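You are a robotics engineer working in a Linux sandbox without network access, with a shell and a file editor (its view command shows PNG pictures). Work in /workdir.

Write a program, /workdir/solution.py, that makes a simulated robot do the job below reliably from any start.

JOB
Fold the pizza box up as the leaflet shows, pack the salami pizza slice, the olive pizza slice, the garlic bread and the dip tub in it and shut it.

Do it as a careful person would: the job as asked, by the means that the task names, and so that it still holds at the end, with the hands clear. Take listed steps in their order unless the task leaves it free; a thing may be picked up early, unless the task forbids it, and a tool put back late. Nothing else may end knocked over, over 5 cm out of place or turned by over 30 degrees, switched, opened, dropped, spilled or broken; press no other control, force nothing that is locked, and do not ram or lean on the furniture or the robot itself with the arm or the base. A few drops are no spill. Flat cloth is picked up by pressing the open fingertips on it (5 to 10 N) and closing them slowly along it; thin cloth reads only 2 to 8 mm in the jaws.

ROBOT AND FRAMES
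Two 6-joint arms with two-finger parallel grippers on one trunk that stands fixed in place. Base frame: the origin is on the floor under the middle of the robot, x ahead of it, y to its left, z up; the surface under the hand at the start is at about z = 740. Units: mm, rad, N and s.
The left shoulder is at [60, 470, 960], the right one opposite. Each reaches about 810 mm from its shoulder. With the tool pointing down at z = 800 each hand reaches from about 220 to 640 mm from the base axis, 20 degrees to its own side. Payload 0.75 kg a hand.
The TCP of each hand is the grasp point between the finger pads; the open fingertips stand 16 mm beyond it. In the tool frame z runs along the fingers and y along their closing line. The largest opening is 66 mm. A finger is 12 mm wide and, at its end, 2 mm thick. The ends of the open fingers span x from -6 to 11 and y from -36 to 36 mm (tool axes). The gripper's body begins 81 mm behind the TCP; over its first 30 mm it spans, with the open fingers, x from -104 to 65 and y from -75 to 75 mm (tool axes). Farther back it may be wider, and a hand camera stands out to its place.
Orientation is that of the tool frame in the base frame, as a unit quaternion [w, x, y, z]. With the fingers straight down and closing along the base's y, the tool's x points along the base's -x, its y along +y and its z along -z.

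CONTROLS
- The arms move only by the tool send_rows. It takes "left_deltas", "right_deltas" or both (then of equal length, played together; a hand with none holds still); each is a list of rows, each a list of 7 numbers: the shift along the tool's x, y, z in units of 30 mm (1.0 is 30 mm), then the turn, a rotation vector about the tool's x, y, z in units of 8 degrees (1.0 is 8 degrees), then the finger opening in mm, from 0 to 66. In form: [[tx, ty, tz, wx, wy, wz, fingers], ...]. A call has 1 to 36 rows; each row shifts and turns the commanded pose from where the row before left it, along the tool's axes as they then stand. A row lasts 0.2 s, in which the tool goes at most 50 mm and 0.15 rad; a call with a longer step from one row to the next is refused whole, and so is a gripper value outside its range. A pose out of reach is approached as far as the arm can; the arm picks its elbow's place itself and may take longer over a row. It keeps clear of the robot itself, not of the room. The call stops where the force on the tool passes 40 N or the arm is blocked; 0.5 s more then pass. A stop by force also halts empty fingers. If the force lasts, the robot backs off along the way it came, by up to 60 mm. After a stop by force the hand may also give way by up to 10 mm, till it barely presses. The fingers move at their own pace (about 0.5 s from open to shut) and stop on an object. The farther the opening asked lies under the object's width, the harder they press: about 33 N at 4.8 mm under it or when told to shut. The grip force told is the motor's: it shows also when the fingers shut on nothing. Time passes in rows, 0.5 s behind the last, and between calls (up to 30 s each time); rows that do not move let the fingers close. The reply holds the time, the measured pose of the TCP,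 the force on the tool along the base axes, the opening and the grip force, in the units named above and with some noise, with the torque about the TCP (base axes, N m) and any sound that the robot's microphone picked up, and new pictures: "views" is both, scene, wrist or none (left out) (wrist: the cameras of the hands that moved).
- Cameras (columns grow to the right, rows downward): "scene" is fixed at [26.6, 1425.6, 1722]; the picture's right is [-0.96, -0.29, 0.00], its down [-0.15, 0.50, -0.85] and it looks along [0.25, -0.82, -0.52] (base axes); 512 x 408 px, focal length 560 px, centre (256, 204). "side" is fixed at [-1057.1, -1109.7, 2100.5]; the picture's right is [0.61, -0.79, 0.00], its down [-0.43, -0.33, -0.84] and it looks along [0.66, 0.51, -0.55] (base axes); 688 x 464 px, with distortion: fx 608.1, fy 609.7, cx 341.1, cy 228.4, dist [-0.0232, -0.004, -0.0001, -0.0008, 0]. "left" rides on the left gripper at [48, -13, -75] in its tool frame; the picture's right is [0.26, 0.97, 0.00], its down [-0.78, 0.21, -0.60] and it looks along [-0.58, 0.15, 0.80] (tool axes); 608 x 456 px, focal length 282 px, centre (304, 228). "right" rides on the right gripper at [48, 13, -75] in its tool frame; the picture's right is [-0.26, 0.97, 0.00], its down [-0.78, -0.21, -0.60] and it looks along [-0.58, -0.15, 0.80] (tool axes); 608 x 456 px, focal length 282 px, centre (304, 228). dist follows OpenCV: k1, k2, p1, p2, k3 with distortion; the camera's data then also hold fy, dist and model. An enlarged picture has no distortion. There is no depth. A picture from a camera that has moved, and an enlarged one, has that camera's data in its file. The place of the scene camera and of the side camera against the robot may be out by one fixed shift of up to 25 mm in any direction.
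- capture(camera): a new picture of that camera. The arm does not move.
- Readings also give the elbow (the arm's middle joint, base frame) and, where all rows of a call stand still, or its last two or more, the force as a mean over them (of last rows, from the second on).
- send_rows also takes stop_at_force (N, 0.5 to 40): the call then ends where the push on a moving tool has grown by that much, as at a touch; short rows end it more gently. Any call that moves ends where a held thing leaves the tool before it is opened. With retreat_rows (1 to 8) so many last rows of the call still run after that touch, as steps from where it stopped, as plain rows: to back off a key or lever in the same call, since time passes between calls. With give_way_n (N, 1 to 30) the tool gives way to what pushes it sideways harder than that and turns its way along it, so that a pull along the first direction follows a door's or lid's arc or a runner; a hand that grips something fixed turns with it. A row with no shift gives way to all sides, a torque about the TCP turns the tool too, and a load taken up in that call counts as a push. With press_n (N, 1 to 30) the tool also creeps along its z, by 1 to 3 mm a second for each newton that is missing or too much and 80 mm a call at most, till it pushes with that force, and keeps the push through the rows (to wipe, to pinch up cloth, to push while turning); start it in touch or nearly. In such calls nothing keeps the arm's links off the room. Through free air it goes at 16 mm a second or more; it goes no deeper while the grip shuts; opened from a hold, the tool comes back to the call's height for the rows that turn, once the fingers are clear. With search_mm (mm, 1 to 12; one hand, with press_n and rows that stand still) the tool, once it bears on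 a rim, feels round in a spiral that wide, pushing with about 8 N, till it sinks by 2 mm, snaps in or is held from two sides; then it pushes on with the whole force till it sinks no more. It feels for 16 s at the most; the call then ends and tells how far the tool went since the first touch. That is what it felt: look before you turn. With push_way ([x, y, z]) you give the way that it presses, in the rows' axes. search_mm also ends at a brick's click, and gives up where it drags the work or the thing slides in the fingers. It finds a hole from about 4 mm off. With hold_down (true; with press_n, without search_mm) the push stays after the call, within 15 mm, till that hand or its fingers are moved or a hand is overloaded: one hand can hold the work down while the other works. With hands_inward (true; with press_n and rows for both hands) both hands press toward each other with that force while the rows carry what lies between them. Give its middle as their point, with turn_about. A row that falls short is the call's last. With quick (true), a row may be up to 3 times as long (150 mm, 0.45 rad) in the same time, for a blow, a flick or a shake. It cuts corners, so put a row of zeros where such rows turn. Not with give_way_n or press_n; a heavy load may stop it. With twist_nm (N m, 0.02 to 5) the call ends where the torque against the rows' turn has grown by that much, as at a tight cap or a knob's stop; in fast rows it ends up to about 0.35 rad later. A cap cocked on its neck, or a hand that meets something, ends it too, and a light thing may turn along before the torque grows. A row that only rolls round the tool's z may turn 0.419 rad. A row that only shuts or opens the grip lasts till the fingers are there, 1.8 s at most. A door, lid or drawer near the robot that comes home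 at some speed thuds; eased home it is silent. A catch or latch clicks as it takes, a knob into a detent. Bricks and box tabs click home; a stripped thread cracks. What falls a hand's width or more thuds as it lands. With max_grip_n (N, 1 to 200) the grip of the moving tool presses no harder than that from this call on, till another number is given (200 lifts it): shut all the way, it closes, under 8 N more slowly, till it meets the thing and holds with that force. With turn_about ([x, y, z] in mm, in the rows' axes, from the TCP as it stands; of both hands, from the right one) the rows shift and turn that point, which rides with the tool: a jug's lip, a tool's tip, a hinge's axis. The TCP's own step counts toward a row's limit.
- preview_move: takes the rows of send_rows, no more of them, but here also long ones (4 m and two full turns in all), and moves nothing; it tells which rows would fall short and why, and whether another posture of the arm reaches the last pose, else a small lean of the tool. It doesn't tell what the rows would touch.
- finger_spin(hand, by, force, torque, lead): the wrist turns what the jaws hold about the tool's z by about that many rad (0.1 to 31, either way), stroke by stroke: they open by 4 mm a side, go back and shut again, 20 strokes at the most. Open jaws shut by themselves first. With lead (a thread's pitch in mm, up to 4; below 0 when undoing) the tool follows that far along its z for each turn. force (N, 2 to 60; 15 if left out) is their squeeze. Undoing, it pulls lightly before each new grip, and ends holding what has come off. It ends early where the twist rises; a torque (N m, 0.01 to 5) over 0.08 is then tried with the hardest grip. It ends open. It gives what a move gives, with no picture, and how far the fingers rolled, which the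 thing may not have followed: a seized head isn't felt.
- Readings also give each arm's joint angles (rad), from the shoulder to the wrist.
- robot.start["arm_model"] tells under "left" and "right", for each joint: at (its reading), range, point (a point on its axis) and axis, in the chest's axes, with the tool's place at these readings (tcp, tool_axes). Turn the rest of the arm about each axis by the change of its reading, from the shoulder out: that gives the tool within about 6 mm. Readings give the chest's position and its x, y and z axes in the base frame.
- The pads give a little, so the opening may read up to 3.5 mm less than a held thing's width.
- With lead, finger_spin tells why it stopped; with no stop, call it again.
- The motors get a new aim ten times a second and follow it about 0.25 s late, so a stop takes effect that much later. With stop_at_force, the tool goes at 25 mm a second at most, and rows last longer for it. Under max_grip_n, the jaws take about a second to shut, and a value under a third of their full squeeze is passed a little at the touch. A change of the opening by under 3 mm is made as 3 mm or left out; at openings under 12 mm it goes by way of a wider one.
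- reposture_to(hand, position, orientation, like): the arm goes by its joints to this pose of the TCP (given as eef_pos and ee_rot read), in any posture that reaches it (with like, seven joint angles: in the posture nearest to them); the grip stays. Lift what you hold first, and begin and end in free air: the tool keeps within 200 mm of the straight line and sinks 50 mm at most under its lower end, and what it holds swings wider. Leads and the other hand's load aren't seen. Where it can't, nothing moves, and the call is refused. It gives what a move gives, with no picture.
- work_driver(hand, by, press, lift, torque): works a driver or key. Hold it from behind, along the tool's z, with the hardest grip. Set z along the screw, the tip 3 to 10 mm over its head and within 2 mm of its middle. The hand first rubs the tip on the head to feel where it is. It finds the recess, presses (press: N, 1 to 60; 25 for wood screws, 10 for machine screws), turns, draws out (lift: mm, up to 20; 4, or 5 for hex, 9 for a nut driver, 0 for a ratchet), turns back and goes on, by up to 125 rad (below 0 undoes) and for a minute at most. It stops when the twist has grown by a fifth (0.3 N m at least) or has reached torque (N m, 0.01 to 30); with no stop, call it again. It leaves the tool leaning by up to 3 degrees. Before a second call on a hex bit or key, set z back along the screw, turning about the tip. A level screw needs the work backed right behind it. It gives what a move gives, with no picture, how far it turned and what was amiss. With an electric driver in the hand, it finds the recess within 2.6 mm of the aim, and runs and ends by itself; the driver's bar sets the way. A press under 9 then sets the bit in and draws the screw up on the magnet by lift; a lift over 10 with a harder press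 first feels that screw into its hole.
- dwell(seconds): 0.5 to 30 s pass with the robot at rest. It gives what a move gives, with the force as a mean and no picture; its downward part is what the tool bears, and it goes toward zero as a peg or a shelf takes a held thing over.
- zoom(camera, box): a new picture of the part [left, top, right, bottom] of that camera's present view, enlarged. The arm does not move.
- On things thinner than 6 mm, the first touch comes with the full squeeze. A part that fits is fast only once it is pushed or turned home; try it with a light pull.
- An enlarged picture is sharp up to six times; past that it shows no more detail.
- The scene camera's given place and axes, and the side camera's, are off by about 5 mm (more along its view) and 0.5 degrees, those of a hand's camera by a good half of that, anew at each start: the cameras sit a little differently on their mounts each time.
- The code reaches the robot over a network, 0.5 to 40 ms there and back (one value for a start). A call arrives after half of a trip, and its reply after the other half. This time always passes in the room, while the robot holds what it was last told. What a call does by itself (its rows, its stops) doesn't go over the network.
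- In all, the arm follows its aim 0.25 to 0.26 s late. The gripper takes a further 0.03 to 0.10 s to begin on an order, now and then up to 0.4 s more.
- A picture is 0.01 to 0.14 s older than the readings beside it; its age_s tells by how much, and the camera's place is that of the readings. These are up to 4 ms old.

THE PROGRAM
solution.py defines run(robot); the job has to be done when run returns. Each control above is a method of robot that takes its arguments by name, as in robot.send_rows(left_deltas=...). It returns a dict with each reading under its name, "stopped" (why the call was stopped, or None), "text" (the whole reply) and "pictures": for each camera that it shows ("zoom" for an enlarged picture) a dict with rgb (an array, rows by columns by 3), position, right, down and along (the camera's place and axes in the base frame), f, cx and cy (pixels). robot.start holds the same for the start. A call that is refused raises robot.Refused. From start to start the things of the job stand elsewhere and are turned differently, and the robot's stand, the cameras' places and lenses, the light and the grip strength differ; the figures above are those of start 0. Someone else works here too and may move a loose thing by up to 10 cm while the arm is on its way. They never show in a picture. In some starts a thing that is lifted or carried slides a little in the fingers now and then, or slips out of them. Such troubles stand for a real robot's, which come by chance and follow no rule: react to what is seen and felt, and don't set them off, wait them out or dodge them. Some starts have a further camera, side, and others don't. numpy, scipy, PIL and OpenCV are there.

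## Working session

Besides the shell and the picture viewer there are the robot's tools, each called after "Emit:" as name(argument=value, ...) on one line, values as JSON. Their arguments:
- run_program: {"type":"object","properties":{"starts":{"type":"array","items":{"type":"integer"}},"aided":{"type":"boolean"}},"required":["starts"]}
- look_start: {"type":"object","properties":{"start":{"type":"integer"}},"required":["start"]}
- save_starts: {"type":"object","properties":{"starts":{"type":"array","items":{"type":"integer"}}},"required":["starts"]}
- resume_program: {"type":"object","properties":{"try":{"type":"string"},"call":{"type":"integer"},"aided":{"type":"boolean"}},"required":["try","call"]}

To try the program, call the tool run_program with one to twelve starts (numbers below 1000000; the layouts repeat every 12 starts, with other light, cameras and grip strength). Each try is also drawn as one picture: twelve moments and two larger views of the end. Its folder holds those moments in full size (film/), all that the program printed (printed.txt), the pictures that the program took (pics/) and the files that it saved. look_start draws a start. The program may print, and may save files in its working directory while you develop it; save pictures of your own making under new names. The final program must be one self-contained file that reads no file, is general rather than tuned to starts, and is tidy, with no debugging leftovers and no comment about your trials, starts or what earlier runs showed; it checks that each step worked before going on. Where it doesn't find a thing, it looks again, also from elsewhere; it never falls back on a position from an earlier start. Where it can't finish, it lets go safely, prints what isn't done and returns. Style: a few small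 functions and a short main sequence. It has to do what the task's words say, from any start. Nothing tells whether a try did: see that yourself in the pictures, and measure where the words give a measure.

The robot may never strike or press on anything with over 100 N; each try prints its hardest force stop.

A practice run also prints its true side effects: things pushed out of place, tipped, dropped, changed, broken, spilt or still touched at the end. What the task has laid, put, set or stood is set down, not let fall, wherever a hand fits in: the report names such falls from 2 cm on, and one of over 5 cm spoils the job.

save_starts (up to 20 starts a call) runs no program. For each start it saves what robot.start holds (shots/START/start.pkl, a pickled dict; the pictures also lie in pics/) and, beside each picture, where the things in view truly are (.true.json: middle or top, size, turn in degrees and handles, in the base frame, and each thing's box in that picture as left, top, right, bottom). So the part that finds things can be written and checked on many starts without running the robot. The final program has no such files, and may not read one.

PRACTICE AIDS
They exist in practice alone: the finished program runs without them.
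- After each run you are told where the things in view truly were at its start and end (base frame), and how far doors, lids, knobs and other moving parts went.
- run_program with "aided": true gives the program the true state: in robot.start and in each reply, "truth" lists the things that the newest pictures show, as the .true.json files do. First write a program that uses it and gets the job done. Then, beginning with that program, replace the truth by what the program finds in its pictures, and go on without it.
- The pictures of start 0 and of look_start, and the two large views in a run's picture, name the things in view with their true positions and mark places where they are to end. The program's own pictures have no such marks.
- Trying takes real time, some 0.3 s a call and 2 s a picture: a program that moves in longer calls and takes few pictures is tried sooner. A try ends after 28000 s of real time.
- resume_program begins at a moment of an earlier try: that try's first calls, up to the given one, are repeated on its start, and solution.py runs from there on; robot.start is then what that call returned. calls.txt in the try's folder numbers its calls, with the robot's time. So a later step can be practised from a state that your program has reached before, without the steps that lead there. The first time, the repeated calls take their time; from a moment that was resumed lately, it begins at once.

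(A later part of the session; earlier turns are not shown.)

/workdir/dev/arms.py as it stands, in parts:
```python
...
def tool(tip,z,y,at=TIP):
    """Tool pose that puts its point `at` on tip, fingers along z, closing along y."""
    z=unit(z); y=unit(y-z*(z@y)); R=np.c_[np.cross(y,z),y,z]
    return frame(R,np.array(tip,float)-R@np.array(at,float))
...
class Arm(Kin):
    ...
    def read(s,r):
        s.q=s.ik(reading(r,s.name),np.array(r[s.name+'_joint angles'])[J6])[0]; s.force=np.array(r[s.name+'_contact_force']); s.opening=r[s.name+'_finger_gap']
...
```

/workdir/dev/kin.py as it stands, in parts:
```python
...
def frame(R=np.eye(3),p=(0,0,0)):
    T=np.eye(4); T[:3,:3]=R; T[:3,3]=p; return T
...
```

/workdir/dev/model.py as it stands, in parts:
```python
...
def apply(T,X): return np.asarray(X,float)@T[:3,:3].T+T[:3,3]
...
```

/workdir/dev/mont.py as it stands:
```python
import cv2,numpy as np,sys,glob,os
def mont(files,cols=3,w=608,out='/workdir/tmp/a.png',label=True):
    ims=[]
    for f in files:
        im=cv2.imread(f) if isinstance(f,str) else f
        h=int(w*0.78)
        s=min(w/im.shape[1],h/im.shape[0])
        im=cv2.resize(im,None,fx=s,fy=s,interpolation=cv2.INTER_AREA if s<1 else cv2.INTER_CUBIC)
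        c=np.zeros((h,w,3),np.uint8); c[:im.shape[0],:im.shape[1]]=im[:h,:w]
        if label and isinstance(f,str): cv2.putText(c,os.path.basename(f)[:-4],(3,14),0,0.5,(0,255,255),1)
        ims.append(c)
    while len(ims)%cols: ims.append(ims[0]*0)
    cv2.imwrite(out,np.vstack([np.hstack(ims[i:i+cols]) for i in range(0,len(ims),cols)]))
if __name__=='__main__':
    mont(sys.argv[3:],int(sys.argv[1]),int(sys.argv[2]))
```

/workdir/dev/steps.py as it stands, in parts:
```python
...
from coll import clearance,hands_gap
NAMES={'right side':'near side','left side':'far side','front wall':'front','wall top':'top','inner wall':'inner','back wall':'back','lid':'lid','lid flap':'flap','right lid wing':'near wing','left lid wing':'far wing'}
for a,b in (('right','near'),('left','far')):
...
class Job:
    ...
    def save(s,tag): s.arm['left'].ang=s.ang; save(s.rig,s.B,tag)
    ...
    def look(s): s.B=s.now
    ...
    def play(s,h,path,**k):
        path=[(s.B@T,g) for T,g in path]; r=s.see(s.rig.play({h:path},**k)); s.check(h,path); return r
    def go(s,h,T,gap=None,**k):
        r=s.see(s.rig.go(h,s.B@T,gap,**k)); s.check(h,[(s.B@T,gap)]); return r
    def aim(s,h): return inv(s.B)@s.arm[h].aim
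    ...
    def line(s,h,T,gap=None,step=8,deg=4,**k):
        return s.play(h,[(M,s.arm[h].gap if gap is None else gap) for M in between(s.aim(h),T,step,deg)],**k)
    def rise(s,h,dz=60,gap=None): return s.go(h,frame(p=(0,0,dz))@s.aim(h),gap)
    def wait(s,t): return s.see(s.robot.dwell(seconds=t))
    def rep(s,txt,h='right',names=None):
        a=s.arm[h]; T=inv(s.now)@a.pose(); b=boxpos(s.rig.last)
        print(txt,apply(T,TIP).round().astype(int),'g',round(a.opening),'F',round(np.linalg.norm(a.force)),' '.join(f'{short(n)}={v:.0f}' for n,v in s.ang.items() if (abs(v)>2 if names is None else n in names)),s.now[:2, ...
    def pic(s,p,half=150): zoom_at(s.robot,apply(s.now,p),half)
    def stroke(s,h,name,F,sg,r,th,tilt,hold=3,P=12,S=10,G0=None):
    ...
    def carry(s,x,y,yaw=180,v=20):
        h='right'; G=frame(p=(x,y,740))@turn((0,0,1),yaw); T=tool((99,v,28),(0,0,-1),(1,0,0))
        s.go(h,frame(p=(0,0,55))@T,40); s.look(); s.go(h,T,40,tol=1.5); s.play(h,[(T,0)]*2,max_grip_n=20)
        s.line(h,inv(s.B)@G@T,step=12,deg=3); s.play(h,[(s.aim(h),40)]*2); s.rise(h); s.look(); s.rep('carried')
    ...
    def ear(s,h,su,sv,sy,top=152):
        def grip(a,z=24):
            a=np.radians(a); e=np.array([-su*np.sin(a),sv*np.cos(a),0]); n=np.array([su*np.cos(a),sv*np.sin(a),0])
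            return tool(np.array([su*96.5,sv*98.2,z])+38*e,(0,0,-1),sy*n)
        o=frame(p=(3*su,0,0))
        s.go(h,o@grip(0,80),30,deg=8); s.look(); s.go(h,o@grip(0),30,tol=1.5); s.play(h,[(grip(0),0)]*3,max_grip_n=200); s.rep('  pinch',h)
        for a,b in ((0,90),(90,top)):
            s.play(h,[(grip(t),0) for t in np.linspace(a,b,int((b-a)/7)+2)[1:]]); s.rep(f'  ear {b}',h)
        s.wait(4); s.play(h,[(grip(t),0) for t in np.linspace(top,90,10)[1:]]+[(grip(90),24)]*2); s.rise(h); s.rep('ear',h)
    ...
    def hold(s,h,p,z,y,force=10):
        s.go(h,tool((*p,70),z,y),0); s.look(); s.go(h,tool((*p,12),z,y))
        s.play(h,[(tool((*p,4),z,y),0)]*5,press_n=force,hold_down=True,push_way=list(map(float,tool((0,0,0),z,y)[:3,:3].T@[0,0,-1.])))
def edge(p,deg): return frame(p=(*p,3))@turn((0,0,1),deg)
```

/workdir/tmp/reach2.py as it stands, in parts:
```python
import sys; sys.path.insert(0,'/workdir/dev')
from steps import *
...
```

```bash
cd /workdir
cat > solution.py <<'E'
import sys,time; sys.path.insert(0,'/workdir/dev')
from steps import *
FR=['front','top','inner']
def run(robot):
    s=J=Job(robot,'047_start11/a.pkl'); J.look()
    s.carry(356,-178)
    s.hold('left',(-65,-190),(0,.9,-1),(1,0,0),12)
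    for sv in (1,-1): s.ear('right',1,sv,-sv,150)
    s.rise('left'); s.hold('left',(30,-190),(0,.9,-1),(1,0,0),12)
    for sv in (1,-1): s.ear('right',-1,sv,-sv,150)
    s.rise('left'); s.save('e')
    s.go('left',tool((0,-330,160),(0,.3,-1),(0,-1,0)))
    s.go('right',tool((0,-150,100),(0,0,-1),(0,-1,0)),66)
    for i in range(4):
        th=s.ang['top']+s.ang['inner']
        if th>24: break
        s.stroke('right','top',edge((0,-149.6),-90),1,54.4,th,40,G0=52 if th<10 else 50); s.rep('flick',names=FR)
    s.carry(385,-75)
    s.hold('right',(0,0),(0,-.8,-1),(0,-1,0),14); s.rep('hold'); s.save('a')
E
sed -i "s/s.play(h,\[(grip(0),0)\]\*3,max_grip_n=200); s.rep('  pinch',h)/s.play(h,[(grip(0),0)]*3,max_grip_n=200)/; s/; s.rep(f'  ear {b}',h)//" dev/steps.py
cat > tmp/push.py <<'E'
import sys,time; sys.path.insert(0,'/workdir/dev')
from steps import *
FR=['front','top','inner','near side','far side','near front ear','far front ear']
def run(robot):
    s=J=Job(robot,'048_start11/a.pkl'); J.look(); h='left'; F=edge((0,-101.7),-90)@frame(p=(0,0,-1.5)); sg=1
    def pose(x,z,t,g):
        a=np.radians(t); return F@tool((x,0,z),(-np.sin(a),0,-np.cos(a)),(sg,0,0),at=[2,-sg*g/2,18])
    W=np.array([(112,60,35,0),(112,8,35,0),(93,9,35,0),(88,24,35,0),(76,42,35,0),(53,63,35,10),(18,80,35,30),(-11,78,35,50),(-34,68,35,60),(-41,52,28,60),(-41,37,20,60),(-36,26,12,52),(-28,18,6,40),(-18,14,0,26),(-9,12,0,12)],float)
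    s.go(h,pose(*W[0]),0); s.go(h,pose(*W[1]),0,tol=2)
    for a,b in zip(W[1:],W[2:]):
        n=int(np.linalg.norm((b-a)[:2])/7)+2
        r=s.play(h,[(pose(*w),w[3]) for w in np.linspace(a,b,n+1)[1:]]); s.rep(str(b),h,FR)
        if r['stopped']: break
        if b[1] in (26,): s.pic((0,-100,30),130)
    s.play(h,[(s.aim(h),0)]*3,max_grip_n=200); s.rep('shut',h,FR); s.save('a'); s.wait(3)
    s.play(h,[(s.aim(h),30)]*3); s.rise(h); s.rep('free',h,FR); s.pic((0,-100,30),130)
E
```

```text
(no output)
```

Emit:
resume_program(try="047_start11", call=330, aided=true)

```text
start 11: the program ran to its end; ended at 1222 s after 88 calls; force stops 0; side effects: pizza box is still touched; picture: runs/048_start11/film.png
truly, at the start (base frame, mm): pizza box middle [463.0, -104.0, 741.0], turned 176.0 degrees; salami pizza slice middle [687.0, 292.0, 762.0], turned -165.0 degrees; pizza box inside top [463.0, -106.0, 743.0], turned 176.0 degrees; olive pizza slice middle [599.0, 254.0, 762.0], turned 10.0 degrees; garlic bread middle [508.0, 243.0, 761.0], turned 108.0 degrees; dip tub middle [431.0, 227.0, 763.0], turned 102.0 degrees; pizza board middle [569.0, 257.0, 746.0], turned 102.0 degrees; pizza box right side middle [342.0, -97.0, 741.0], turned to 0.0 degrees (shut 90.0, open 0.0); pizza box right front ear middle [350.0, 30.0, 741.0], turned to -0.0 degrees (shut 90.0, open 0.0); pizza box right back ear middle [335.0, -222.0, 741.0], turned to 0.0 degrees (shut 90.0, open 0.0); pizza box front wall middle [470.0, 21.0, 741.0], turned to -0.0 degrees (shut 90.0, open 0.0); pizza box wall top middle [472.0, 49.0, 741.0], turned to 0.0 degrees (shut 90.0, open 0.0); pizza box inner wall middle [474.0, 75.0, 741.0], turned to 0.0 degrees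 (shut 90.0, open 0.0); pizza box back wall middle [455.0, -230.0, 741.0], turned to -0.0 degrees (shut 90.0, open 0.0); pizza box right lid wing middle [336.0, -346.0, 741.0], turned to 0.0 degrees (shut 90.0, open 0.0); pizza box left side middle [583.0, -112.0, 741.0], turned to 0.0 degrees (shut 90.0, open 0.0)
truly, at the end (base frame, mm): pizza box middle [391.0, -71.0, 741.0], turned 179.0 degrees; salami pizza slice middle [687.0, 291.0, 762.0], turned -165.0 degrees; pizza box inside top [391.0, -72.0, 743.0], turned 179.0 degrees; olive pizza slice middle [599.0, 254.0, 762.0], turned 10.0 degrees; garlic bread middle [508.0, 243.0, 761.0], turned 108.0 degrees; dip tub middle [432.0, 226.0, 763.0], turned 102.0 degrees; pizza box left side middle [489.0, -72.0, 766.0], turned to 85.5 degrees (shut 90.0, open 0.0); pizza box right side middle [293.0, -70.0, 766.0], turned to 86.3 degrees (shut 90.0, open 0.0); pizza box left back ear middle [461.0, -172.0, 767.0], turned to 85.7 degrees (shut 90.0, open 0.0); pizza box back wall middle [390.0, -196.0, 741.0], turned to 0.1 degrees (shut 90.0, open 0.0); pizza box right back ear middle [319.0, -170.0, 767.0], turned to 86.0 degrees (shut 90.0, open 0.0); pizza box left front ear middle [461.0, 30.0, 768.0], turned to 83.3 degrees (shut 90.0, open 0.0); pizza box right front ear middle [323.0, 30.0, 767.0], turned to 85.7 degrees (shut 90.0, open 0.0); pizza box front wall middle [392.0, 55.0, 742.0], turned to 0.1 degrees (shut 90.0, open 0.0); pizza box wall top middle [392.0, 82.0, 743.0], turned to 25.3 degrees (shut 90.0, open 0.0); pizza box inner wall middle [392.0, 107.0, 754.0], turned to -0.8 degrees (shut 90.0, open 0.0)
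truly, parts that move: pizza box right side turns from 90 (shut) to 0 (open) degrees: 0 at the start, 0 to 144.5 on the way, 86.3 at the end; pizza box right front ear turns from 90 (shut) to 0 (open) degrees: -0 at the start, -18.9 to 149.2 on the way, 85.7 at the end; pizza box right back ear turns from 90 (shut) to 0 (open) degrees: 0 at the start, -19.3 to 149.6 on the way, 86 at the end; pizza box front wall turns from 90 (shut) to 0 (open) degrees: -0 at the start, -1.7 to 0.6 on the way, 0.1 at the end; pizza box wall top turns from 90 (shut) to 0 (open) degrees: 0 at the start, -0.1 to 51.2 on the way, 25.3 at the end; pizza box inner wall turns from 90 (shut) to 0 (open) degrees: 0 at the start, -1.2 to 14.4 on the way, -0.8 at the end; pizza box back wall turns from 90 (shut) to 0 (open) degrees: -0 at the start, -0.9 to 0.5 on the way, 0.1 at the end; pizza box right lid wing turns from 90 (shut) to 0 (open) degrees: 0 at the start, 0 to 0.2 on the way, 0.1 at the end
carried [101  23  87] g 40 F 9 ns=86 nbe=-7 nfe=-6 fs=85 fbe=-5 ffe=-5 [ 359 -174] 181 
ear [60 98 82] g 24 F 10 ns=86 nbe=86 nfe=-6 fs=85 fbe=-5 ffe=-5 [ 363 -180] 180 
ear [ 63 -99  78] g 24 F 8 ns=86 nbe=86 nfe=86 fs=85 fbe=-5 ffe=-5 [ 363 -180] 180 
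ear [-56  99  81] g 24 F 8 ns=86 nbe=86 nfe=86 fs=86 fbe=86 ffe=-5 [ 368 -185] 180 
ear [ -59 -100   79] g 24 F 7 ns=86 nbe=86 nfe=86 fs=86 fbe=86 ffe=84 [ 366 -188] 179 
== saved e at call 384
   58 8/57/8 16/56/6 31/55/4 36/53/5
flick [   1 -178   68] g 66 F 14 front=-0 top=16 inner=-1 [ 364 -190] 180 
   59 23/58/8 32/55/8 45/53/4 51/52/6
flick [   0 -176   65] g 66 F 12 front=-0 top=25 inner=-1 [ 363 -197] 180 
carried [100  20  83] g 40 F 8 ns=86 nbe=86 nfe=86 fs=86 fbe=86 top=25 ffe=83 [386 -76] 180 
hold [-2 -1  6] g 0 F 25 ns=86 nbe=86 nfe=86 fs=86 fbe=86 top=25 ffe=83 [391 -71] 179 
== saved a at call 418
```

```bash
cd /workdir; cp tmp/push.py solution.py
```

```text
(no output)
```

Emit:
resume_program(try="048_start11", call=418, aided=true)

```text
start 11: the program ran to its end; ended at 1253 s after 23 calls; force stops 0; side effects: pizza box is still touched; pizza box inner is still touched; picture: runs/049_start11/film.png
truly, at the start (base frame, mm): pizza box middle [463.0, -104.0, 741.0], turned 176.0 degrees; salami pizza slice middle [687.0, 292.0, 762.0], turned -165.0 degrees; pizza box inside top [463.0, -106.0, 743.0], turned 176.0 degrees; olive pizza slice middle [599.0, 254.0, 762.0], turned 10.0 degrees; garlic bread middle [508.0, 243.0, 761.0], turned 108.0 degrees; dip tub middle [431.0, 227.0, 763.0], turned 102.0 degrees; pizza board middle [569.0, 257.0, 746.0], turned 102.0 degrees; pizza box right side middle [342.0, -97.0, 741.0], turned to 0.0 degrees (shut 90.0, open 0.0); pizza box right front ear middle [350.0, 30.0, 741.0], turned to -0.0 degrees (shut 90.0, open 0.0); pizza box right back ear middle [335.0, -222.0, 741.0], turned to 0.0 degrees (shut 90.0, open 0.0); pizza box front wall middle [470.0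, 21.0, 741.0], turned to -0.0 degrees (shut 90.0, open 0.0); pizza box wall top middle [472.0, 49.0, 741.0], turned to 0.0 degrees (shut 90.0, open 0.0); pizza box inner wall middle [474.0, 75.0, 741.0], turned to 0.0 degrees (shut 90.0, open 0.0); pizza box back wall middle [455.0, -230.0, 741.0], turned to -0.0 degrees (shut 90.0, open 0.0); pizza box right lid wing middle [336.0, -346.0, 741.0], turned to 0.0 degrees (shut 90.0, open 0.0); pizza box left side middle [583.0, -112.0, 741.0], turned to 0.0 degrees (shut 90.0, open 0.0)
truly, at the end (base frame, mm): pizza box middle [393.0, -70.0, 741.0], turned 179.0 degrees; salami pizza slice middle [687.0, 291.0, 762.0], turned -165.0 degrees; pizza box inside top [393.0, -72.0, 743.0], turned 179.0 degrees; olive pizza slice middle [599.0, 254.0, 762.0], turned 10.0 degrees; garlic bread middle [508.0, 243.0, 761.0], turned 108.0 degrees; dip tub middle [432.0, 226.0, 763.0], turned 102.0 degrees; pizza box inner wall middle [394.0, 41.0, 819.0], turned to 0.2 degrees (shut 90.0, open 0.0); pizza box wall top middle [394.0, 40.0, 792.0], turned to 9.1 degrees (shut 90.0, open 0.0); pizza box front wall middle [394.0, 36.0, 765.0], turned to 79.3 degrees (shut 90.0, open 0.0); pizza box right front ear middle [318.0, 31.0, 774.0], turned to 86.9 degrees (shut 90.0, open 0.0); pizza box left front ear middle [471.0, 29.0, 774.0], turned to 85.5 degrees (shut 90.0, open 0.0); pizza box left side middle [497.0, -71.0, 764.0], turned to 70.5 degrees (shut 90.0, open 0.0); pizza box right side middle [289.0, -69.0, 764.0], turned to 71.2 degrees (shut 90.0, open 0.0); pizza box back wall middle [391.0, -196.0, 741.0], turned to 0.1 degrees (shut 90.0, open 0.0); pizza box left back ear middle [471.0, -171.0, 773.0],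 turned to 85.6 degrees (shut 90.0, open 0.0); pizza box right back ear middle [313.0, -169.0, 773.0], turned to 86.0 degrees (shut 90.0, open 0.0)
truly, parts that move: pizza box right side turns from 90 (shut) to 0 (open) degrees: 0 at the start, 0 to 91.1 on the way, 71.2 at the end; pizza box right front ear turns from 90 (shut) to 0 (open) degrees: -0 at the start, -6.4 to 149.2 on the way, 86.9 at the end; pizza box right back ear turns from 90 (shut) to 0 (open) degrees: 0 at the start, -6.7 to 149.6 on the way, 86 at the end; pizza box front wall turns from 90 (shut) to 0 (open) degrees: -0 at the start, -1.7 to 102.2 on the way, 79.3 at the end; pizza box wall top turns from 90 (shut) to 0 (open) degrees: 0 at the start, -6.3 to 51.2 on the way, 9.1 at the end; pizza box inner wall turns from 90 (shut) to 0 (open) degrees: 0 at the start, -5.2 to 14.4 on the way, 0.2 at the end; pizza box back wall turns from 90 (shut) to 0 (open) degrees: -0 at the start, -0.9 to 0.4 on the way, 0.1 at the end; pizza box right lid wing turns from 90 (shut) to 0 (open) degrees: 0 at the start, 0 to 0.1 on the way, 0.1 at the end
[93.  9. 35.  0.] [  -2 -199   11] g 0 F 18 ns=86 nfe=86 front=-0 fs=86 top=24 inner=-0 ffe=83 [391 -70] 179 
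[88. 24. 35.  0.] [  -2 -193   25] g 0 F 8 ns=86 nfe=86 front=3 fs=86 top=33 inner=3 ffe=83 [392 -70] 179 
[76. 42. 35.  0.] [  -2 -181   42] g 0 F 8 ns=86 nfe=86 front=10 fs=86 top=41 inner=6 ffe=83 [392 -70] 179 
[53. 63. 35. 10.] [  -2 -164   59] g 8 F 10 ns=86 nfe=86 front=24 fs=86 top=49 inner=8 ffe=83 [392 -70] 179 
[18. 80. 35. 30.] [  -2 -136   74] g 30 F 15 ns=86 nfe=86 front=51 fs=85 top=48 inner=8 ffe=84 [392 -70] 179 
[-11.  78.  35.  50.] [  -5 -116   67] g 51 F 17 ns=86 nfe=86 front=49 fs=85 top=40 inner=4 ffe=84 [392 -70] 179 
[-34.  68.  35.  60.] [ -6 -90  68] g 59 F 20 ns=86 nfe=88 front=77 fs=84 top=34 inner=1 ffe=87 [392 -70] 179 
[-41.  52.  28.  60.] [ -7 -79  66] g 59 F 26 ns=86 nfe=89 front=87 fs=84 top=34 inner=1 ffe=89 [392 -70] 179 
[-41.  37.  20.  60.] [ -9 -81  57] g 59 F 28 ns=86 nfe=89 front=86 fs=84 top=27 inner=1 ffe=89 [392 -70] 179 
[-36.  26.  12.  52.] [-10 -83  53] g 52 F 29 ns=86 nfe=89 front=86 fs=84 top=27 inner=1 ffe=89 [392 -70] 179 
   !! close left 5 ('cam', 'inner')
[-28.  18.   6.  40.] [-11 -85  50] g 40 F 31 ns=86 nfe=95 front=91 fs=84 top=27 inner=1 ffe=93 [392 -70] 179 
   !! close left 2 ('cam', 'inner')
[-18.  14.   0.  26.] [-11 -91  48] g 26 F 36 ns=85 nfe=109 front=91 fs=84 top=27 inner=1 ffe=102 [392 -70] 179 
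   !! close left 2 ('cam', 'inner')
[-9. 12.  0. 12.] [-11 -96  47] g 14 F 26 ns=84 nfe=136 front=93 fs=81 top=17 inner=-4 ffe=118 [392 -70] 179 
   !! close left 0 ('cam', 'inner')
shut [-11 -95  47] g 3 F 20 ns=74 nfe=148 front=101 fs=72 top=-3 inner=-5 ffe=144 [393 -70] 179 
== saved a at call 436
   !! close left 4 ('cam', 'inner')
free [  -2 -103   65] g 30 F 9 ns=71 nfe=87 front=79 fs=70 top=9 inner=0 ffe=86 [393 -70] 179
```

```bash
cd /workdir; cat > tmp/push.py <<'E'
import sys,time; sys.path.insert(0,'/workdir/dev')
from steps import *
FR=['front','top','inner','near side','far side','near front ear','far front ear']
def run(robot):
    s=J=Job(robot,'048_start11/a.pkl'); J.look(); h='left'; F=edge((0,-101.7),-90)@frame(p=(0,0,-1.5)); sg=1
    def pose(x,z,t,g):
        a=np.radians(t); return F@tool((x,0,z),(-np.sin(a),0,-np.cos(a)),(sg,0,0),at=[2,-sg*g/2,18])
    W=np.array([(112,60,35,0),(112,8,35,0),(93,9,35,0),(86,22,35,0),(72,38,35,0),(50,55,35,0),(30,64,35,0),(15,67,35,0),(0,68,35,0),(-12,66,35,0),(-22,61,35,0),(-29,53,35,20),(-32,44,28,40),(-33,35,20,50),(-31,25,12,48),(-26,18,6,40),(-18,14,0,26),(-9,12,0,12)],float)
    s.go(h,pose(*W[0]),0); s.go(h,pose(*W[1]),0,tol=2)
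    for a,b in zip(W[1:],W[2:]):
        n=int(np.linalg.norm((b-a)[:2])/7)+2
        r=s.play(h,[(pose(*w),w[3]) for w in np.linspace(a,b,n+1)[1:]])
        tip=apply(inv(s.now@F)@s.arm[h].pose(),[2,-s.arm[h].opening/2,18]); A=s.ang; p=np.radians(A['front']); d=np.radians(A['front']+A['top']); e=d+np.radians(A['inner'])
        o=tip[[0,2]]-47.9*np.array([np.cos(p),np.sin(p)])-6.8*np.array([np.cos(d),np.sin(d)])
        print(b[:2],tip[[0,2]].round(),'rho',round(o@[np.cos(e),np.sin(e)]),round(o@[np.sin(e),-np.cos(e)]),'F',round(np.linalg.norm(s.arm[h].force)),[round(A[n]) for n in FR],s.now[:2,3].round())
        if r['stopped'] or A['top']<20: return
        if b[1] in (25,): s.pic((0,-100,30),130)
    s.play(h,[(s.aim(h),0)]*3,max_grip_n=200); s.rep('shut',h,FR); s.save('a'); s.wait(3)
    s.play(h,[(s.aim(h),30)]*3); s.rise(h); s.rep('free',h,FR); s.pic((0,-100,30),130)
E
cp tmp/push.py solution.py
```

```text
(no output)
```

Emit:
resume_program(try="048_start11", call=418, aided=true)

```text
start 11: the program ran to its end; ended at 1245 s after 20 calls; force stops 1, the hardest at 40 N; side effects: pizza box is still touched; pizza box inner is still touched; picture: runs/050_start11/film.png
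truly, at the start (base frame, mm): pizza box middle [463.0, -104.0, 741.0], turned 176.0 degrees; salami pizza slice middle [687.0, 292.0, 762.0], turned -165.0 degrees; pizza box inside top [463.0, -106.0, 743.0], turned 176.0 degrees; olive pizza slice middle [599.0, 254.0, 762.0], turned 10.0 degrees; garlic bread middle [508.0, 243.0, 761.0], turned 108.0 degrees; dip tub middle [431.0, 227.0, 763.0], turned 102.0 degrees; pizza board middle [569.0, 257.0, 746.0], turned 102.0 degrees; pizza box right side middle [342.0, -97.0, 741.0], turned to 0.0 degrees (shut 90.0, open 0.0); pizza box right front ear middle [350.0, 30.0, 741.0], turned to -0.0 degrees (shut 90.0, open 0.0); pizza box right back ear middle [335.0, -222.0, 741.0], turned to 0.0 degrees (shut 90.0, open 0.0); pizza box front wall middle [470.0, 21.0, 741.0], turned to -0.0 degrees (shut 90.0, open 0.0); pizza box wall top middle [472.0, 49.0, 741.0], turned to 0.0 degrees (shut 90.0, open 0.0); pizza box inner wall middle [474.0, 75.0, 741.0], turned to 0.0 degrees (shut 90.0, open 0.0); pizza box back wall middle [455.0, -230.0, 741.0], turned to -0.0 degrees (shut 90.0, open 0.0); pizza box right lid wing middle [336.0, -346.0, 741.0], turned to 0.0 degrees (shut 90.0, open 0.0); pizza box left side middle [583.0, -112.0, 741.0], turned to 0.0 degrees (shut 90.0, open 0.0)
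truly, at the end (base frame, mm): pizza box middle [392.0, -70.0, 741.0], turned 179.0 degrees; salami pizza slice middle [687.0, 291.0, 762.0], turned -165.0 degrees; pizza box inside top [392.0, -71.0, 743.0], turned 179.0 degrees; olive pizza slice middle [599.0, 254.0, 762.0], turned 10.0 degrees; garlic bread middle [508.0, 243.0, 761.0], turned 108.0 degrees; dip tub middle [432.0, 226.0, 763.0], turned 102.0 degrees; pizza box inner wall middle [393.0, 45.0, 782.0], turned to 9.9 degrees (shut 90.0, open 0.0); pizza box front wall middle [393.0, 52.0, 755.0], turned to 33.1 degrees (shut 90.0, open 0.0); pizza box wall top middle [393.0, 69.0, 770.0], turned to 111.8 degrees (shut 90.0, open 0.0); pizza box left front ear middle [460.0, 26.0, 765.0], turned to 93.6 degrees (shut 90.0, open 0.0); pizza box right front ear middle [326.0, 27.0, 765.0], turned to 93.7 degrees (shut 90.0, open 0.0); pizza box left side middle [488.0, -71.0, 766.0], turned to 91.1 degrees (shut 90.0, open 0.0); pizza box right side middle [296.0, -69.0, 766.0], turned to 91.1 degrees (shut 90.0, open 0.0); pizza box left back ear middle [460.0, -170.0, 765.0], turned to 85.6 degrees (shut 90.0, open 0.0); pizza box back wall middle [391.0, -195.0, 741.0], turned to 0.1 degrees (shut 90.0, open 0.0); pizza box right back ear middle [322.0, -169.0, 765.0], turned to 86.0 degrees (shut 90.0, open 0.0)
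truly, parts that move: pizza box right side turns from 90 (shut) to 0 (open) degrees: 0 at the start, 0 to 91.2 on the way, 91.1 at the end; pizza box right front ear turns from 90 (shut) to 0 (open) degrees: -0 at the start, -0 to 93.7 on the way, 93.7 at the end; pizza box right back ear turns from 90 (shut) to 0 (open) degrees: 0 at the start, 0 to 86 on the way, 86 at the end; pizza box front wall turns from 90 (shut) to 0 (open) degrees: -0 at the start, -0.1 to 64.6 on the way, 33.1 at the end; pizza box wall top turns from 90 (shut) to 0 (open) degrees: 0 at the start, 0 to 111.8 on the way, 111.8 at the end; pizza box inner wall turns from 90 (shut) to 0 (open) degrees: 0 at the start, -0.8 to 10.8 on the way, 9.9 at the end; pizza box back wall turns from 90 (shut) to 0 (open) degrees: -0 at the start, -0 to 0.1 on the way, 0.1 at the end; pizza box right lid wing turns from 90 (shut) to 0 (open) degrees: 0 at the start, 0 to 0 on the way, 0 at the end
[93.  9.] [96.  7.] rho 40 13 F 20 [0, 24, 0, 86, 86, 86, 83] [391. -70.]
[86. 22.] [89. 20.] rho 38 11 F 9 [0, 36, 4, 86, 86, 86, 83] [391. -70.]
[72. 38.] [76. 36.] rho 35 8 F 9 [4, 49, 9, 86, 86, 86, 83] [392. -70.]
[50. 55.] [55. 50.] rho 32 4 F 10 [15, 60, 10, 86, 86, 86, 83] [392. -70.]
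[30. 64.] [34. 61.] rho 32 2 F 16 [30, 66, 10, 86, 86, 86, 83] [392. -70.]
[15. 67.] [18. 65.] rho 35 0 F 16 [36, 75, 10, 86, 86, 86, 83] [392. -70.]
[ 0. 68.] [ 3. 66.] rho 36 -1 F 17 [48, 76, 10, 86, 86, 86, 83] [392. -70.]
[-12.  66.] [-10.  65.] rho 37 -2 F 16 [58, 76, 10, 86, 85, 86, 84] [392. -70.]
[-22.  61.] [-20.  60.] rho 38 -3 F 16 [65, 81, 10, 86, 84, 86, 86] [392. -70.]
[-29.  53.] [-31.  59.] rho 58 3 F 9 [51, 103, 11, 90, 90, 89, 88] [392. -70.]
[-32.  44.] [-44.  66.] rho 75 5 F 17 [47, 104, 11, 91, 91, 88, 88] [392. -70.]
[-33.  35.] [-46.  64.] rho 85 -3 F 23 [36, 109, 11, 91, 91, 88, 88] [392. -70.]
[-31.  25.] [-47.  58.] rho 84 -9 F 24 [34, 110, 10, 91, 91, 88, 88] [392. -70.]
[-26.  18.] [-38.  51.] rho 75 -12 F 32 [33, 112, 10, 91, 91, 88, 88] [392. -70.]
   >> ['stopped in row 3 (left hand): the force on the tool passed its limit at 40 N (the readings are from after the stop); the commanded pose is now the measured one']
[-18.  14.] [-25.  48.] rho 62 -10 F 16 [33, 112, 10, 91, 91, 94, 94] [392. -70.]
```

```bash
cd /workdir; python3 - <<'E'
s=open('tmp/push.py').read()
a=s.index("    W=np.array("); b=s.index("    s.go(h,pose(*W[0]),0)")
s=s[:a]+"    W=np.array([(112,60,35,0),(112,12,35,0),(93,13,35,0),(84,22,35,0),(72,34,35,0),(59,46,35,0),(45,58,30,25),(31,66,25,50),(5,72,20,50),(-12,71,18,50),(-24,67,15,50),(-31,58,12,50),(-33,48,10,50),(-32,40,7,42),(-29,33,5,36),(-20,23,0,24),(-9,18,0,12)],float); W[:,1]-=5\n"+s[b:]
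s=s.replace("if b[1] in (25,)","if b[0] in (-29,)").replace("if r['stopped'] or A['top']<20","if r['stopped'] or o@[np.cos(e),np.sin(e)]>52")
open('tmp/push.py','w').write(s)
E
cp tmp/push.py solution.py
```

```text
(no output)
```

Emit:
resume_program(try="048_start11", call=418, aided=true)

```text
start 11: the program ran to its end; ended at 1251 s after 25 calls; force stops 0; side effects: pizza box is still touched; picture: runs/051_start11/film.png
truly, at the start (base frame, mm): pizza box middle [463.0, -104.0, 741.0], turned 176.0 degrees; salami pizza slice middle [687.0, 292.0, 762.0], turned -165.0 degrees; pizza box inside top [463.0, -106.0, 743.0], turned 176.0 degrees; olive pizza slice middle [599.0, 254.0, 762.0], turned 10.0 degrees; garlic bread middle [508.0, 243.0, 761.0], turned 108.0 degrees; dip tub middle [431.0, 227.0, 763.0], turned 102.0 degrees; pizza board middle [569.0, 257.0, 746.0], turned 102.0 degrees; pizza box right side middle [342.0, -97.0, 741.0], turned to 0.0 degrees (shut 90.0, open 0.0); pizza box right front ear middle [350.0, 30.0, 741.0], turned to -0.0 degrees (shut 90.0, open 0.0); pizza box right back ear middle [335.0, -222.0, 741.0], turned to 0.0 degrees (shut 90.0, open 0.0); pizza box front wall middle [470.0, 21.0, 741.0], turned to -0.0 degrees (shut 90.0, open 0.0); pizza box wall top middle [472.0, 49.0, 741.0], turned to 0.0 degrees (shut 90.0, open 0.0); pizza box inner wall middle [474.0, 75.0, 741.0], turned to 0.0 degrees (shut 90.0, open 0.0); pizza box back wall middle [455.0, -230.0, 741.0], turned to -0.0 degrees (shut 90.0, open 0.0); pizza box right lid wing middle [336.0, -346.0, 741.0], turned to 0.0 degrees (shut 90.0, open 0.0); pizza box left side middle [583.0, -112.0, 741.0], turned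 to 0.0 degrees (shut 90.0, open 0.0)
truly, at the end (base frame, mm): pizza box middle [393.0, -70.0, 741.0], turned 179.0 degrees; salami pizza slice middle [687.0, 291.0, 762.0], turned -165.0 degrees; pizza box inside top [393.0, -72.0, 743.0], turned 179.0 degrees; olive pizza slice middle [599.0, 254.0, 762.0], turned 10.0 degrees; garlic bread middle [508.0, 243.0, 761.0], turned 108.0 degrees; dip tub middle [432.0, 226.0, 763.0], turned 102.0 degrees; pizza box inner wall middle [394.0, 32.0, 798.0], turned to 36.1 degrees (shut 90.0, open 0.0); pizza box wall top middle [395.0, 55.0, 785.0], turned to 61.8 degrees (shut 90.0, open 0.0); pizza box front wall middle [394.0, 45.0, 762.0], turned to 58.2 degrees (shut 90.0, open 0.0); pizza box right front ear middle [325.0, 31.0, 767.0], turned to 86.1 degrees (shut 90.0, open 0.0); pizza box left front ear middle [463.0, 30.0, 768.0], turned to 85.2 degrees (shut 90.0, open 0.0); pizza box left side middle [491.0, -71.0, 766.0], turned to 85.8 degrees (shut 90.0, open 0.0); pizza box right side middle [295.0, -68.0, 766.0], turned to 86.3 degrees (shut 90.0, open 0.0); pizza box left back ear middle [463.0, -171.0, 767.0], turned to 85.6 degrees (shut 90.0, open 0.0); pizza box back wall middle [391.0, -196.0, 741.0], turned to 0.1 degrees (shut 90.0, open 0.0); pizza box right back ear middle [320.0, -169.0, 767.0], turned to 86.0 degrees (shut 90.0, open 0.0)
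truly, parts that move: pizza box right side turns from 90 (shut) to 0 (open) degrees: 0 at the start, 0 to 90.2 on the way, 86.3 at the end; pizza box right front ear turns from 90 (shut) to 0 (open) degrees: -0 at the start, -0 to 91.1 on the way, 86.1 at the end; pizza box right back ear turns from 90 (shut) to 0 (open) degrees: 0 at the start, 0 to 86 on the way, 86 at the end; pizza box front wall turns from 90 (shut) to 0 (open) degrees: -0 at the start, -0.1 to 89.1 on the way, 58.2 at the end; pizza box wall top turns from 90 (shut) to 0 (open) degrees: 0 at the start, 0 to 97.7 on the way, 61.8 at the end; pizza box inner wall turns from 90 (shut) to 0 (open) degrees: 0 at the start, -0.8 to 62.1 on the way, 36.1 at the end; pizza box back wall turns from 90 (shut) to 0 (open) degrees: -0 at the start, -0 to 0.1 on the way, 0.1 at the end; pizza box right lid wing turns from 90 (shut) to 0 (open) degrees: 0 at the start, 0 to 0 on the way, 0 at the end
[93.  8.] [96.  6.] rho 40 14 F 20 [0, 24, -1, 86, 86, 86, 83] [391. -70.]
[84. 17.] [92. 15.] rho 38 12 F 14 [0, 32, 3, 86, 86, 86, 83] [392. -71.]
[72. 29.] [76. 28.] rho 32 9 F 9 [0, 50, 9, 86, 86, 86, 83] [392. -71.]
[59. 41.] [63. 39.] rho 29 5 F 7 [7, 58, 10, 86, 86, 86, 83] [392. -71.]
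[45. 53.] [52. 47.] rho 27 5 F 10 [16, 64, 10, 86, 86, 86, 83] [392. -71.]
[31. 61.] [37. 58.] rho 26 4 F 16 [31, 65, 9, 86, 86, 86, 83] [392. -71.]
[ 5. 67.] [11. 65.] rho 26 1 F 17 [52, 67, 9, 86, 85, 86, 84] [392. -70.]
[-12.  66.] [-7. 64.] rho 26 -1 F 16 [67, 67, 9, 86, 84, 87, 86] [392. -70.]
[-24.  62.] [-20.  61.] rho 27 -2 F 17 [77, 67, 9, 86, 84, 88, 88] [392. -70.]
[-31.  53.] [-29.  55.] rho 28 -3 F 17 [84, 71, 10, 86, 85, 89, 91] [392. -70.]
[-33.  43.] [-31.  46.] rho 29 -4 F 18 [85, 83, 11, 88, 87, 91, 91] [393. -70.]
[-32.  35.] [-31.  39.] rho 30 -4 F 19 [85, 94, 11, 90, 90, 91, 91] [393. -70.]
[-29.  28.] [-30.  36.] rho 30 -4 F 18 [85, 93, 17, 90, 90, 90, 90] [393. -70.]
[-20.  18.] [-20.  27.] rho 24 -4 F 24 [89, 98, 38, 90, 90, 90, 90] [393. -70.]
[-9. 13.] [-11.  24.] rho 23 -4 F 18 [89, 97, 61, 90, 90, 90, 90] [393. -70.]
shut [ -5 -99  28] g 16 F 16 ns=90 nfe=90 front=89 fs=90 top=97 inner=62 ffe=90 [393 -70] 179 
== saved a at call 438
free [   0 -102   66] g 30 F 8 ns=86 nfe=86 front=58 fs=86 top=62 inner=36 ffe=85 [393 -70] 179
```

```bash
cd /workdir
cat > solution.py <<'E'
import sys,time; sys.path.insert(0,'/workdir/dev')
from steps import *
FR=['front','top','inner','near side','far side','near front ear','far front ear']
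def run(robot):
    s=J=Job(robot,'051_start11/a.pkl'); J.look(); h='left'; F=edge((0,-101.7),-90)@frame(p=(0,0,-1.5)); sg=1
    def pose(x,z,t=0): 
        a=np.radians(t); return F@tool((x,0,z),(-np.sin(a),0,-np.cos(a)),(sg,0,0),at=[2,0,18])
    s.play(h,[(pose(-10,13),28)]*2); s.rep('open',h,FR)
    s.line(h,pose(-10,2),step=3); s.rep('down',h,FR)
    for x,g in ((-7,20),(-5,14),(-3.4,0)):
        s.play(h,[(pose(x,3),g)]*3); s.rep(f'{g}',h,FR)
    s.wait(3); s.rep('wait',h,FR)
    s.play(h,[(s.aim(h),30)]*3); s.rise(h); s.rep('free',h,FR); s.save('a'); s.pic((0,-100,30),130)
E
```

```text
(no output)
```

Emit:
resume_program(try="051_start11", call=438, aided=true)

```text
start 11: the program ran to its end; ended at 1259 s after 10 calls; force stops 1, the hardest at 40 N; side effects: none; picture: runs/052_start11/film.png
truly, at the start (base frame, mm): pizza box middle [463.0, -104.0, 741.0], turned 176.0 degrees; salami pizza slice middle [687.0, 292.0, 762.0], turned -165.0 degrees; pizza box inside top [463.0, -106.0, 743.0], turned 176.0 degrees; olive pizza slice middle [599.0, 254.0, 762.0], turned 10.0 degrees; garlic bread middle [508.0, 243.0, 761.0], turned 108.0 degrees; dip tub middle [431.0, 227.0, 763.0], turned 102.0 degrees; pizza board middle [569.0, 257.0, 746.0], turned 102.0 degrees; pizza box right side middle [342.0, -97.0, 741.0], turned to 0.0 degrees (shut 90.0, open 0.0); pizza box right front ear middle [350.0, 30.0, 741.0], turned to -0.0 degrees (shut 90.0, open 0.0); pizza box right back ear middle [335.0, -222.0, 741.0], turned to 0.0 degrees (shut 90.0, open 0.0); pizza box front wall middle [470.0, 21.0, 741.0], turned to -0.0 degrees (shut 90.0, open 0.0); pizza box wall top middle [472.0, 49.0, 741.0], turned to 0.0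 degrees (shut 90.0, open 0.0); pizza box inner wall middle [474.0, 75.0, 741.0], turned to 0.0 degrees (shut 90.0, open 0.0); pizza box back wall middle [455.0, -230.0, 741.0], turned to -0.0 degrees (shut 90.0, open 0.0); pizza box right lid wing middle [336.0, -346.0, 741.0], turned to 0.0 degrees (shut 90.0, open 0.0); pizza box left side middle [583.0, -112.0, 741.0], turned to 0.0 degrees (shut 90.0, open 0.0)
truly, at the end (base frame, mm): pizza box middle [391.0, -64.0, 742.0], turned 180.0 degrees; salami pizza slice middle [687.0, 291.0, 762.0], turned -165.0 degrees; pizza box inside top [391.0, -66.0, 743.0], turned 180.0 degrees; olive pizza slice middle [599.0, 254.0, 762.0], turned 10.0 degrees; garlic bread middle [508.0, 243.0, 761.0], turned 108.0 degrees; dip tub middle [432.0, 226.0, 763.0], turned 102.0 degrees; pizza box inner wall middle [391.0, 38.0, 797.0], turned to 43.0 degrees (shut 90.0, open 0.0); pizza box wall top middle [391.0, 61.0, 785.0], turned to 57.1 degrees (shut 90.0, open 0.0); pizza box front wall middle [391.0, 50.0, 762.0], turned to 58.0 degrees (shut 90.0, open 0.0); pizza box left front ear middle [460.0, 36.0, 768.0], turned to 85.4 degrees (shut 90.0, open 0.0); pizza box right front ear middle [322.0, 36.0, 767.0], turned to 86.6 degrees (shut 90.0, open 0.0); pizza box left side middle [489.0, -65.0, 766.0], turned to 85.9 degrees (shut 90.0, open 0.0); pizza box left back ear middle [462.0, -165.0, 767.0], turned to 85.4 degrees (shut 90.0, open 0.0); pizza box right side middle [293.0, -64.0, 766.0], turned to 86.4 degrees (shut 90.0, open 0.0); pizza box back wall middle [390.0, -190.0, 741.0], turned to -0.0 degrees (shut 90.0, open 0.0); pizza box right back ear middle [319.0, -164.0, 767.0], turned to 85.8 degrees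 (shut 90.0, open 0.0)
truly, parts that move: pizza box right side turns from 90 (shut) to 0 (open) degrees: 0 at the start, 0 to 90.2 on the way, 86.4 at the end; pizza box right front ear turns from 90 (shut) to 0 (open) degrees: -0 at the start, -0 to 91.1 on the way, 86.6 at the end; pizza box right back ear turns from 90 (shut) to 0 (open) degrees: 0 at the start, 0 to 86 on the way, 85.8 at the end; pizza box front wall turns from 90 (shut) to 0 (open) degrees: -0 at the start, -0.1 to 89.1 on the way, 58 at the end; pizza box wall top turns from 90 (shut) to 0 (open) degrees: 0 at the start, 0 to 97.7 on the way, 57.1 at the end; pizza box inner wall turns from 90 (shut) to 0 (open) degrees: 0 at the start, -0.8 to 76.9 on the way, 43 at the end; pizza box back wall turns from 90 (shut) to 0 (open) degrees: -0 at the start, -0 to 0.2 on the way, -0 at the end; pizza box right lid wing turns from 90 (shut) to 0 (open) degrees: 0 at the start, 0 to 0 on the way, 0 at the end
open [ -3 -95  17] g 38 F 12 ns=90 nfe=90 front=88 fs=90 top=94 inner=51 ffe=90 [393 -70] 179 
   >> ['stopped in row 4 (right hand): the force on the tool passed its limit at 40 N (the readings are from after the stop); the commanded pose is now the measured one']
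down [ -3 -93  10] g 29 F 19 ns=90 nfe=90 front=89 fs=90 top=96 inner=58 ffe=90 [393 -70] 179 
20 [ -4 -95  10] g 23 F 19 ns=90 nfe=90 front=89 fs=90 top=96 inner=63 ffe=90 [393 -70] 179 
14 [ -3 -96  10] g 21 F 9 ns=90 nfe=90 front=89 fs=90 top=89 inner=73 ffe=90 [392 -69] 180 
0 [ -4 -96  10] g 21 F 7 ns=90 nfe=90 front=89 fs=90 top=89 inner=74 ffe=90 [392 -69] 180 
wait [ -4 -96  10] g 21 F 7 ns=90 nfe=90 front=89 fs=90 top=87 inner=77 ffe=90 [392 -69] 180 
free [ -4 -96  61] g 30 F 7 ns=87 nfe=87 front=66 fs=86 top=58 inner=43 ffe=86 [391 -64] 180 
== saved a at call 446
```

```bash
cd /workdir
cat > solution.py <<'E'
import sys,time; sys.path.insert(0,'/workdir/dev')
from steps import *
FR=['front','top','inner']
def run(robot):
    s=J=Job(robot,'051_start11/a.pkl'); J.look(); h='left'; F=edge((0,-101.7),-90)@frame(p=(0,0,-1.5)); sg=1
    def pose(x,z,t=0): 
        a=np.radians(t); return F@tool((x,0,z),(-np.sin(a),0,-np.cos(a)),(sg,0,0),at=[2,0,18])
    s.rise('right')
    s.play(h,[(pose(-8,13),26)]*2); s.rep('open',h,FR)
    s.line(h,pose(-8,2),step=3); s.rep('down',h,FR)
    s.play(h,[(pose(-6,7),0)]*3); s.rep('shut',h,FR)
    for t in (8,-4,8,-4,8,-4,0):
        s.line(h,pose(-4,7,t),deg=2.5); s.rep(f'{t}',h,FR)
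    s.play(h,[(s.aim(h),30)]*3); s.rise(h); s.rep('free',h,FR); s.save('a'); s.pic((0,-100,30),130)
E
```

```text
(no output)
```

Emit:
resume_program(try="051_start11", call=438, aided=true)

```text
start 11: the program ran to its end; ended at 1264 s after 15 calls; force stops 0; side effects: none; picture: runs/053_start11/film.png
truly, at the start (base frame, mm): pizza box middle [463.0, -104.0, 741.0], turned 176.0 degrees; salami pizza slice middle [687.0, 292.0, 762.0], turned -165.0 degrees; pizza box inside top [463.0, -106.0, 743.0], turned 176.0 degrees; olive pizza slice middle [599.0, 254.0, 762.0], turned 10.0 degrees; garlic bread middle [508.0, 243.0, 761.0], turned 108.0 degrees; dip tub middle [431.0, 227.0, 763.0], turned 102.0 degrees; pizza board middle [569.0, 257.0, 746.0], turned 102.0 degrees; pizza box right side middle [342.0, -97.0, 741.0], turned to 0.0 degrees (shut 90.0, open 0.0); pizza box right front ear middle [350.0, 30.0, 741.0], turned to -0.0 degrees (shut 90.0, open 0.0); pizza box right back ear middle [335.0, -222.0, 741.0], turned to 0.0 degrees (shut 90.0, open 0.0); pizza box front wall middle [470.0, 21.0, 741.0], turned to -0.0 degrees (shut 90.0, open 0.0); pizza box wall top middle [472.0, 49.0, 741.0], turned to 0.0 degrees (shut 90.0, open 0.0); pizza box inner wall middle [474.0, 75.0, 741.0], turned to 0.0 degrees (shut 90.0, open 0.0); pizza box back wall middle [455.0, -230.0, 741.0], turned to -0.0 degrees (shut 90.0, open 0.0); pizza box right lid wing middle [336.0, -346.0, 741.0], turned to 0.0 degrees (shut 90.0, open 0.0); pizza box left side middle [583.0, -112.0, 741.0], turned to 0.0 degrees (shut 90.0, open 0.0)
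truly, at the end (base frame, mm): pizza box middle [391.0, -72.0, 742.0], turned -180.0 degrees; salami pizza slice middle [687.0, 291.0, 762.0], turned -165.0 degrees; pizza box inside top [391.0, -74.0, 743.0], turned -180.0 degrees; olive pizza slice middle [599.0, 254.0, 762.0], turned 10.0 degrees; garlic bread middle [508.0, 243.0, 761.0], turned 108.0 degrees; dip tub middle [432.0, 226.0, 763.0], turned 102.0 degrees; pizza box wall top middle [391.0, 26.0, 790.0], turned to 79.3 degrees (shut 90.0, open 0.0); pizza box inner wall middle [391.0, 22.0, 767.0], turned to 99.7 degrees (shut 90.0, open 0.0); pizza box front wall middle [391.0, 29.0, 766.0], turned to 89.5 degrees (shut 90.0, open 0.0); pizza box right front ear middle [323.0, 26.0, 766.0], turned to 89.6 degrees (shut 90.0, open 0.0); pizza box right side middle [294.0, -73.0, 766.0], turned to 88.8 degrees (shut 90.0, open 0.0); pizza box left side middle [488.0, -72.0, 766.0], turned to 88.8 degrees (shut 90.0, open 0.0); pizza box right back ear middle [322.0, -173.0, 766.0], turned to 85.6 degrees (shut 90.0, open 0.0); pizza box left back ear middle [462.0, -173.0, 766.0], turned to 85.2 degrees (shut 90.0, open 0.0); pizza box back wall middle [392.0, -198.0, 742.0], turned to -0.1 degrees (shut 90.0, open 0.0); pizza box lid middle [392.0, -319.0, 741.0], turned to 0.1 degrees (shut 90.0, open 0.0)
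truly, parts that move: pizza box right side turns from 90 (shut) to 0 (open) degrees: 0 at the start, 0 to 90.1 on the way, 88.8 at the end; pizza box right front ear turns from 90 (shut) to 0 (open) degrees: -0 at the start, -0 to 89.6 on the way, 89.6 at the end; pizza box right back ear turns from 90 (shut) to 0 (open) degrees: 0 at the start, 0 to 86 on the way, 85.6 at the end; pizza box front wall turns from 90 (shut) to 0 (open) degrees: -0 at the start, -0 to 90.4 on the way, 89.5 at the end; pizza box wall top turns from 90 (shut) to 0 (open) degrees: 0 at the start, 0 to 96.6 on the way, 79.3 at the end; pizza box inner wall turns from 90 (shut) to 0 (open) degrees: 0 at the start, 0 to 109.1 on the way, 99.7 at the end; pizza box back wall turns from 90 (shut) to 0 (open) degrees: -0 at the start, -2.5 to 0.5 on the way, -0.1 at the end; pizza box right lid wing turns from 90 (shut) to 0 (open) degrees: 0 at the start, 0 to 0.2 on the way, 0.1 at the end
open [ -4 -95  17] g 26 F 22 front=88 top=95 inner=57 [393 -69] 179 
down [ -4 -94   7] g 26 F 12 front=89 top=96 inner=61 [394 -69] 180 
shut [ -4 -95   6] g 23 F 18 front=89 top=91 inner=70 [391 -66] 180 
8 [  -3 -100    6] g 13 F 21 front=89 top=71 inner=103 [391 -69] 180 TILT1
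-4 [  -4 -102    7] g 9 F 25 front=90 top=71 inner=109 [393 -73] 180 
8 [  -3 -102    6] g 8 F 20 front=90 top=71 inner=109 [392 -72] 180 TILT7
-4 [  -4 -102    8] g 9 F 24 front=90 top=76 inner=105 [393 -73] 180 
8 [  -2 -102    6] g 8 F 21 front=90 top=76 inner=104 [392 -71] 180 TILT7
-4 [  -4 -102    8] g 9 F 23 front=90 top=79 inner=101 [392 -73] 180 
   >> ['heard: click, click']
0 [  -4 -102    6] g 8 F 24 front=90 top=80 inner=101 [392 -73] 180 
free [  -4 -103   61] g 30 F 8 front=90 top=79 inner=100 [391 -72] 180 
== saved a at call 451
```

```bash
cd /workdir
python3 dev/mont.py 1 700 runs/053_start11/pics/*zoom*.png
```

```text
(no output)
```

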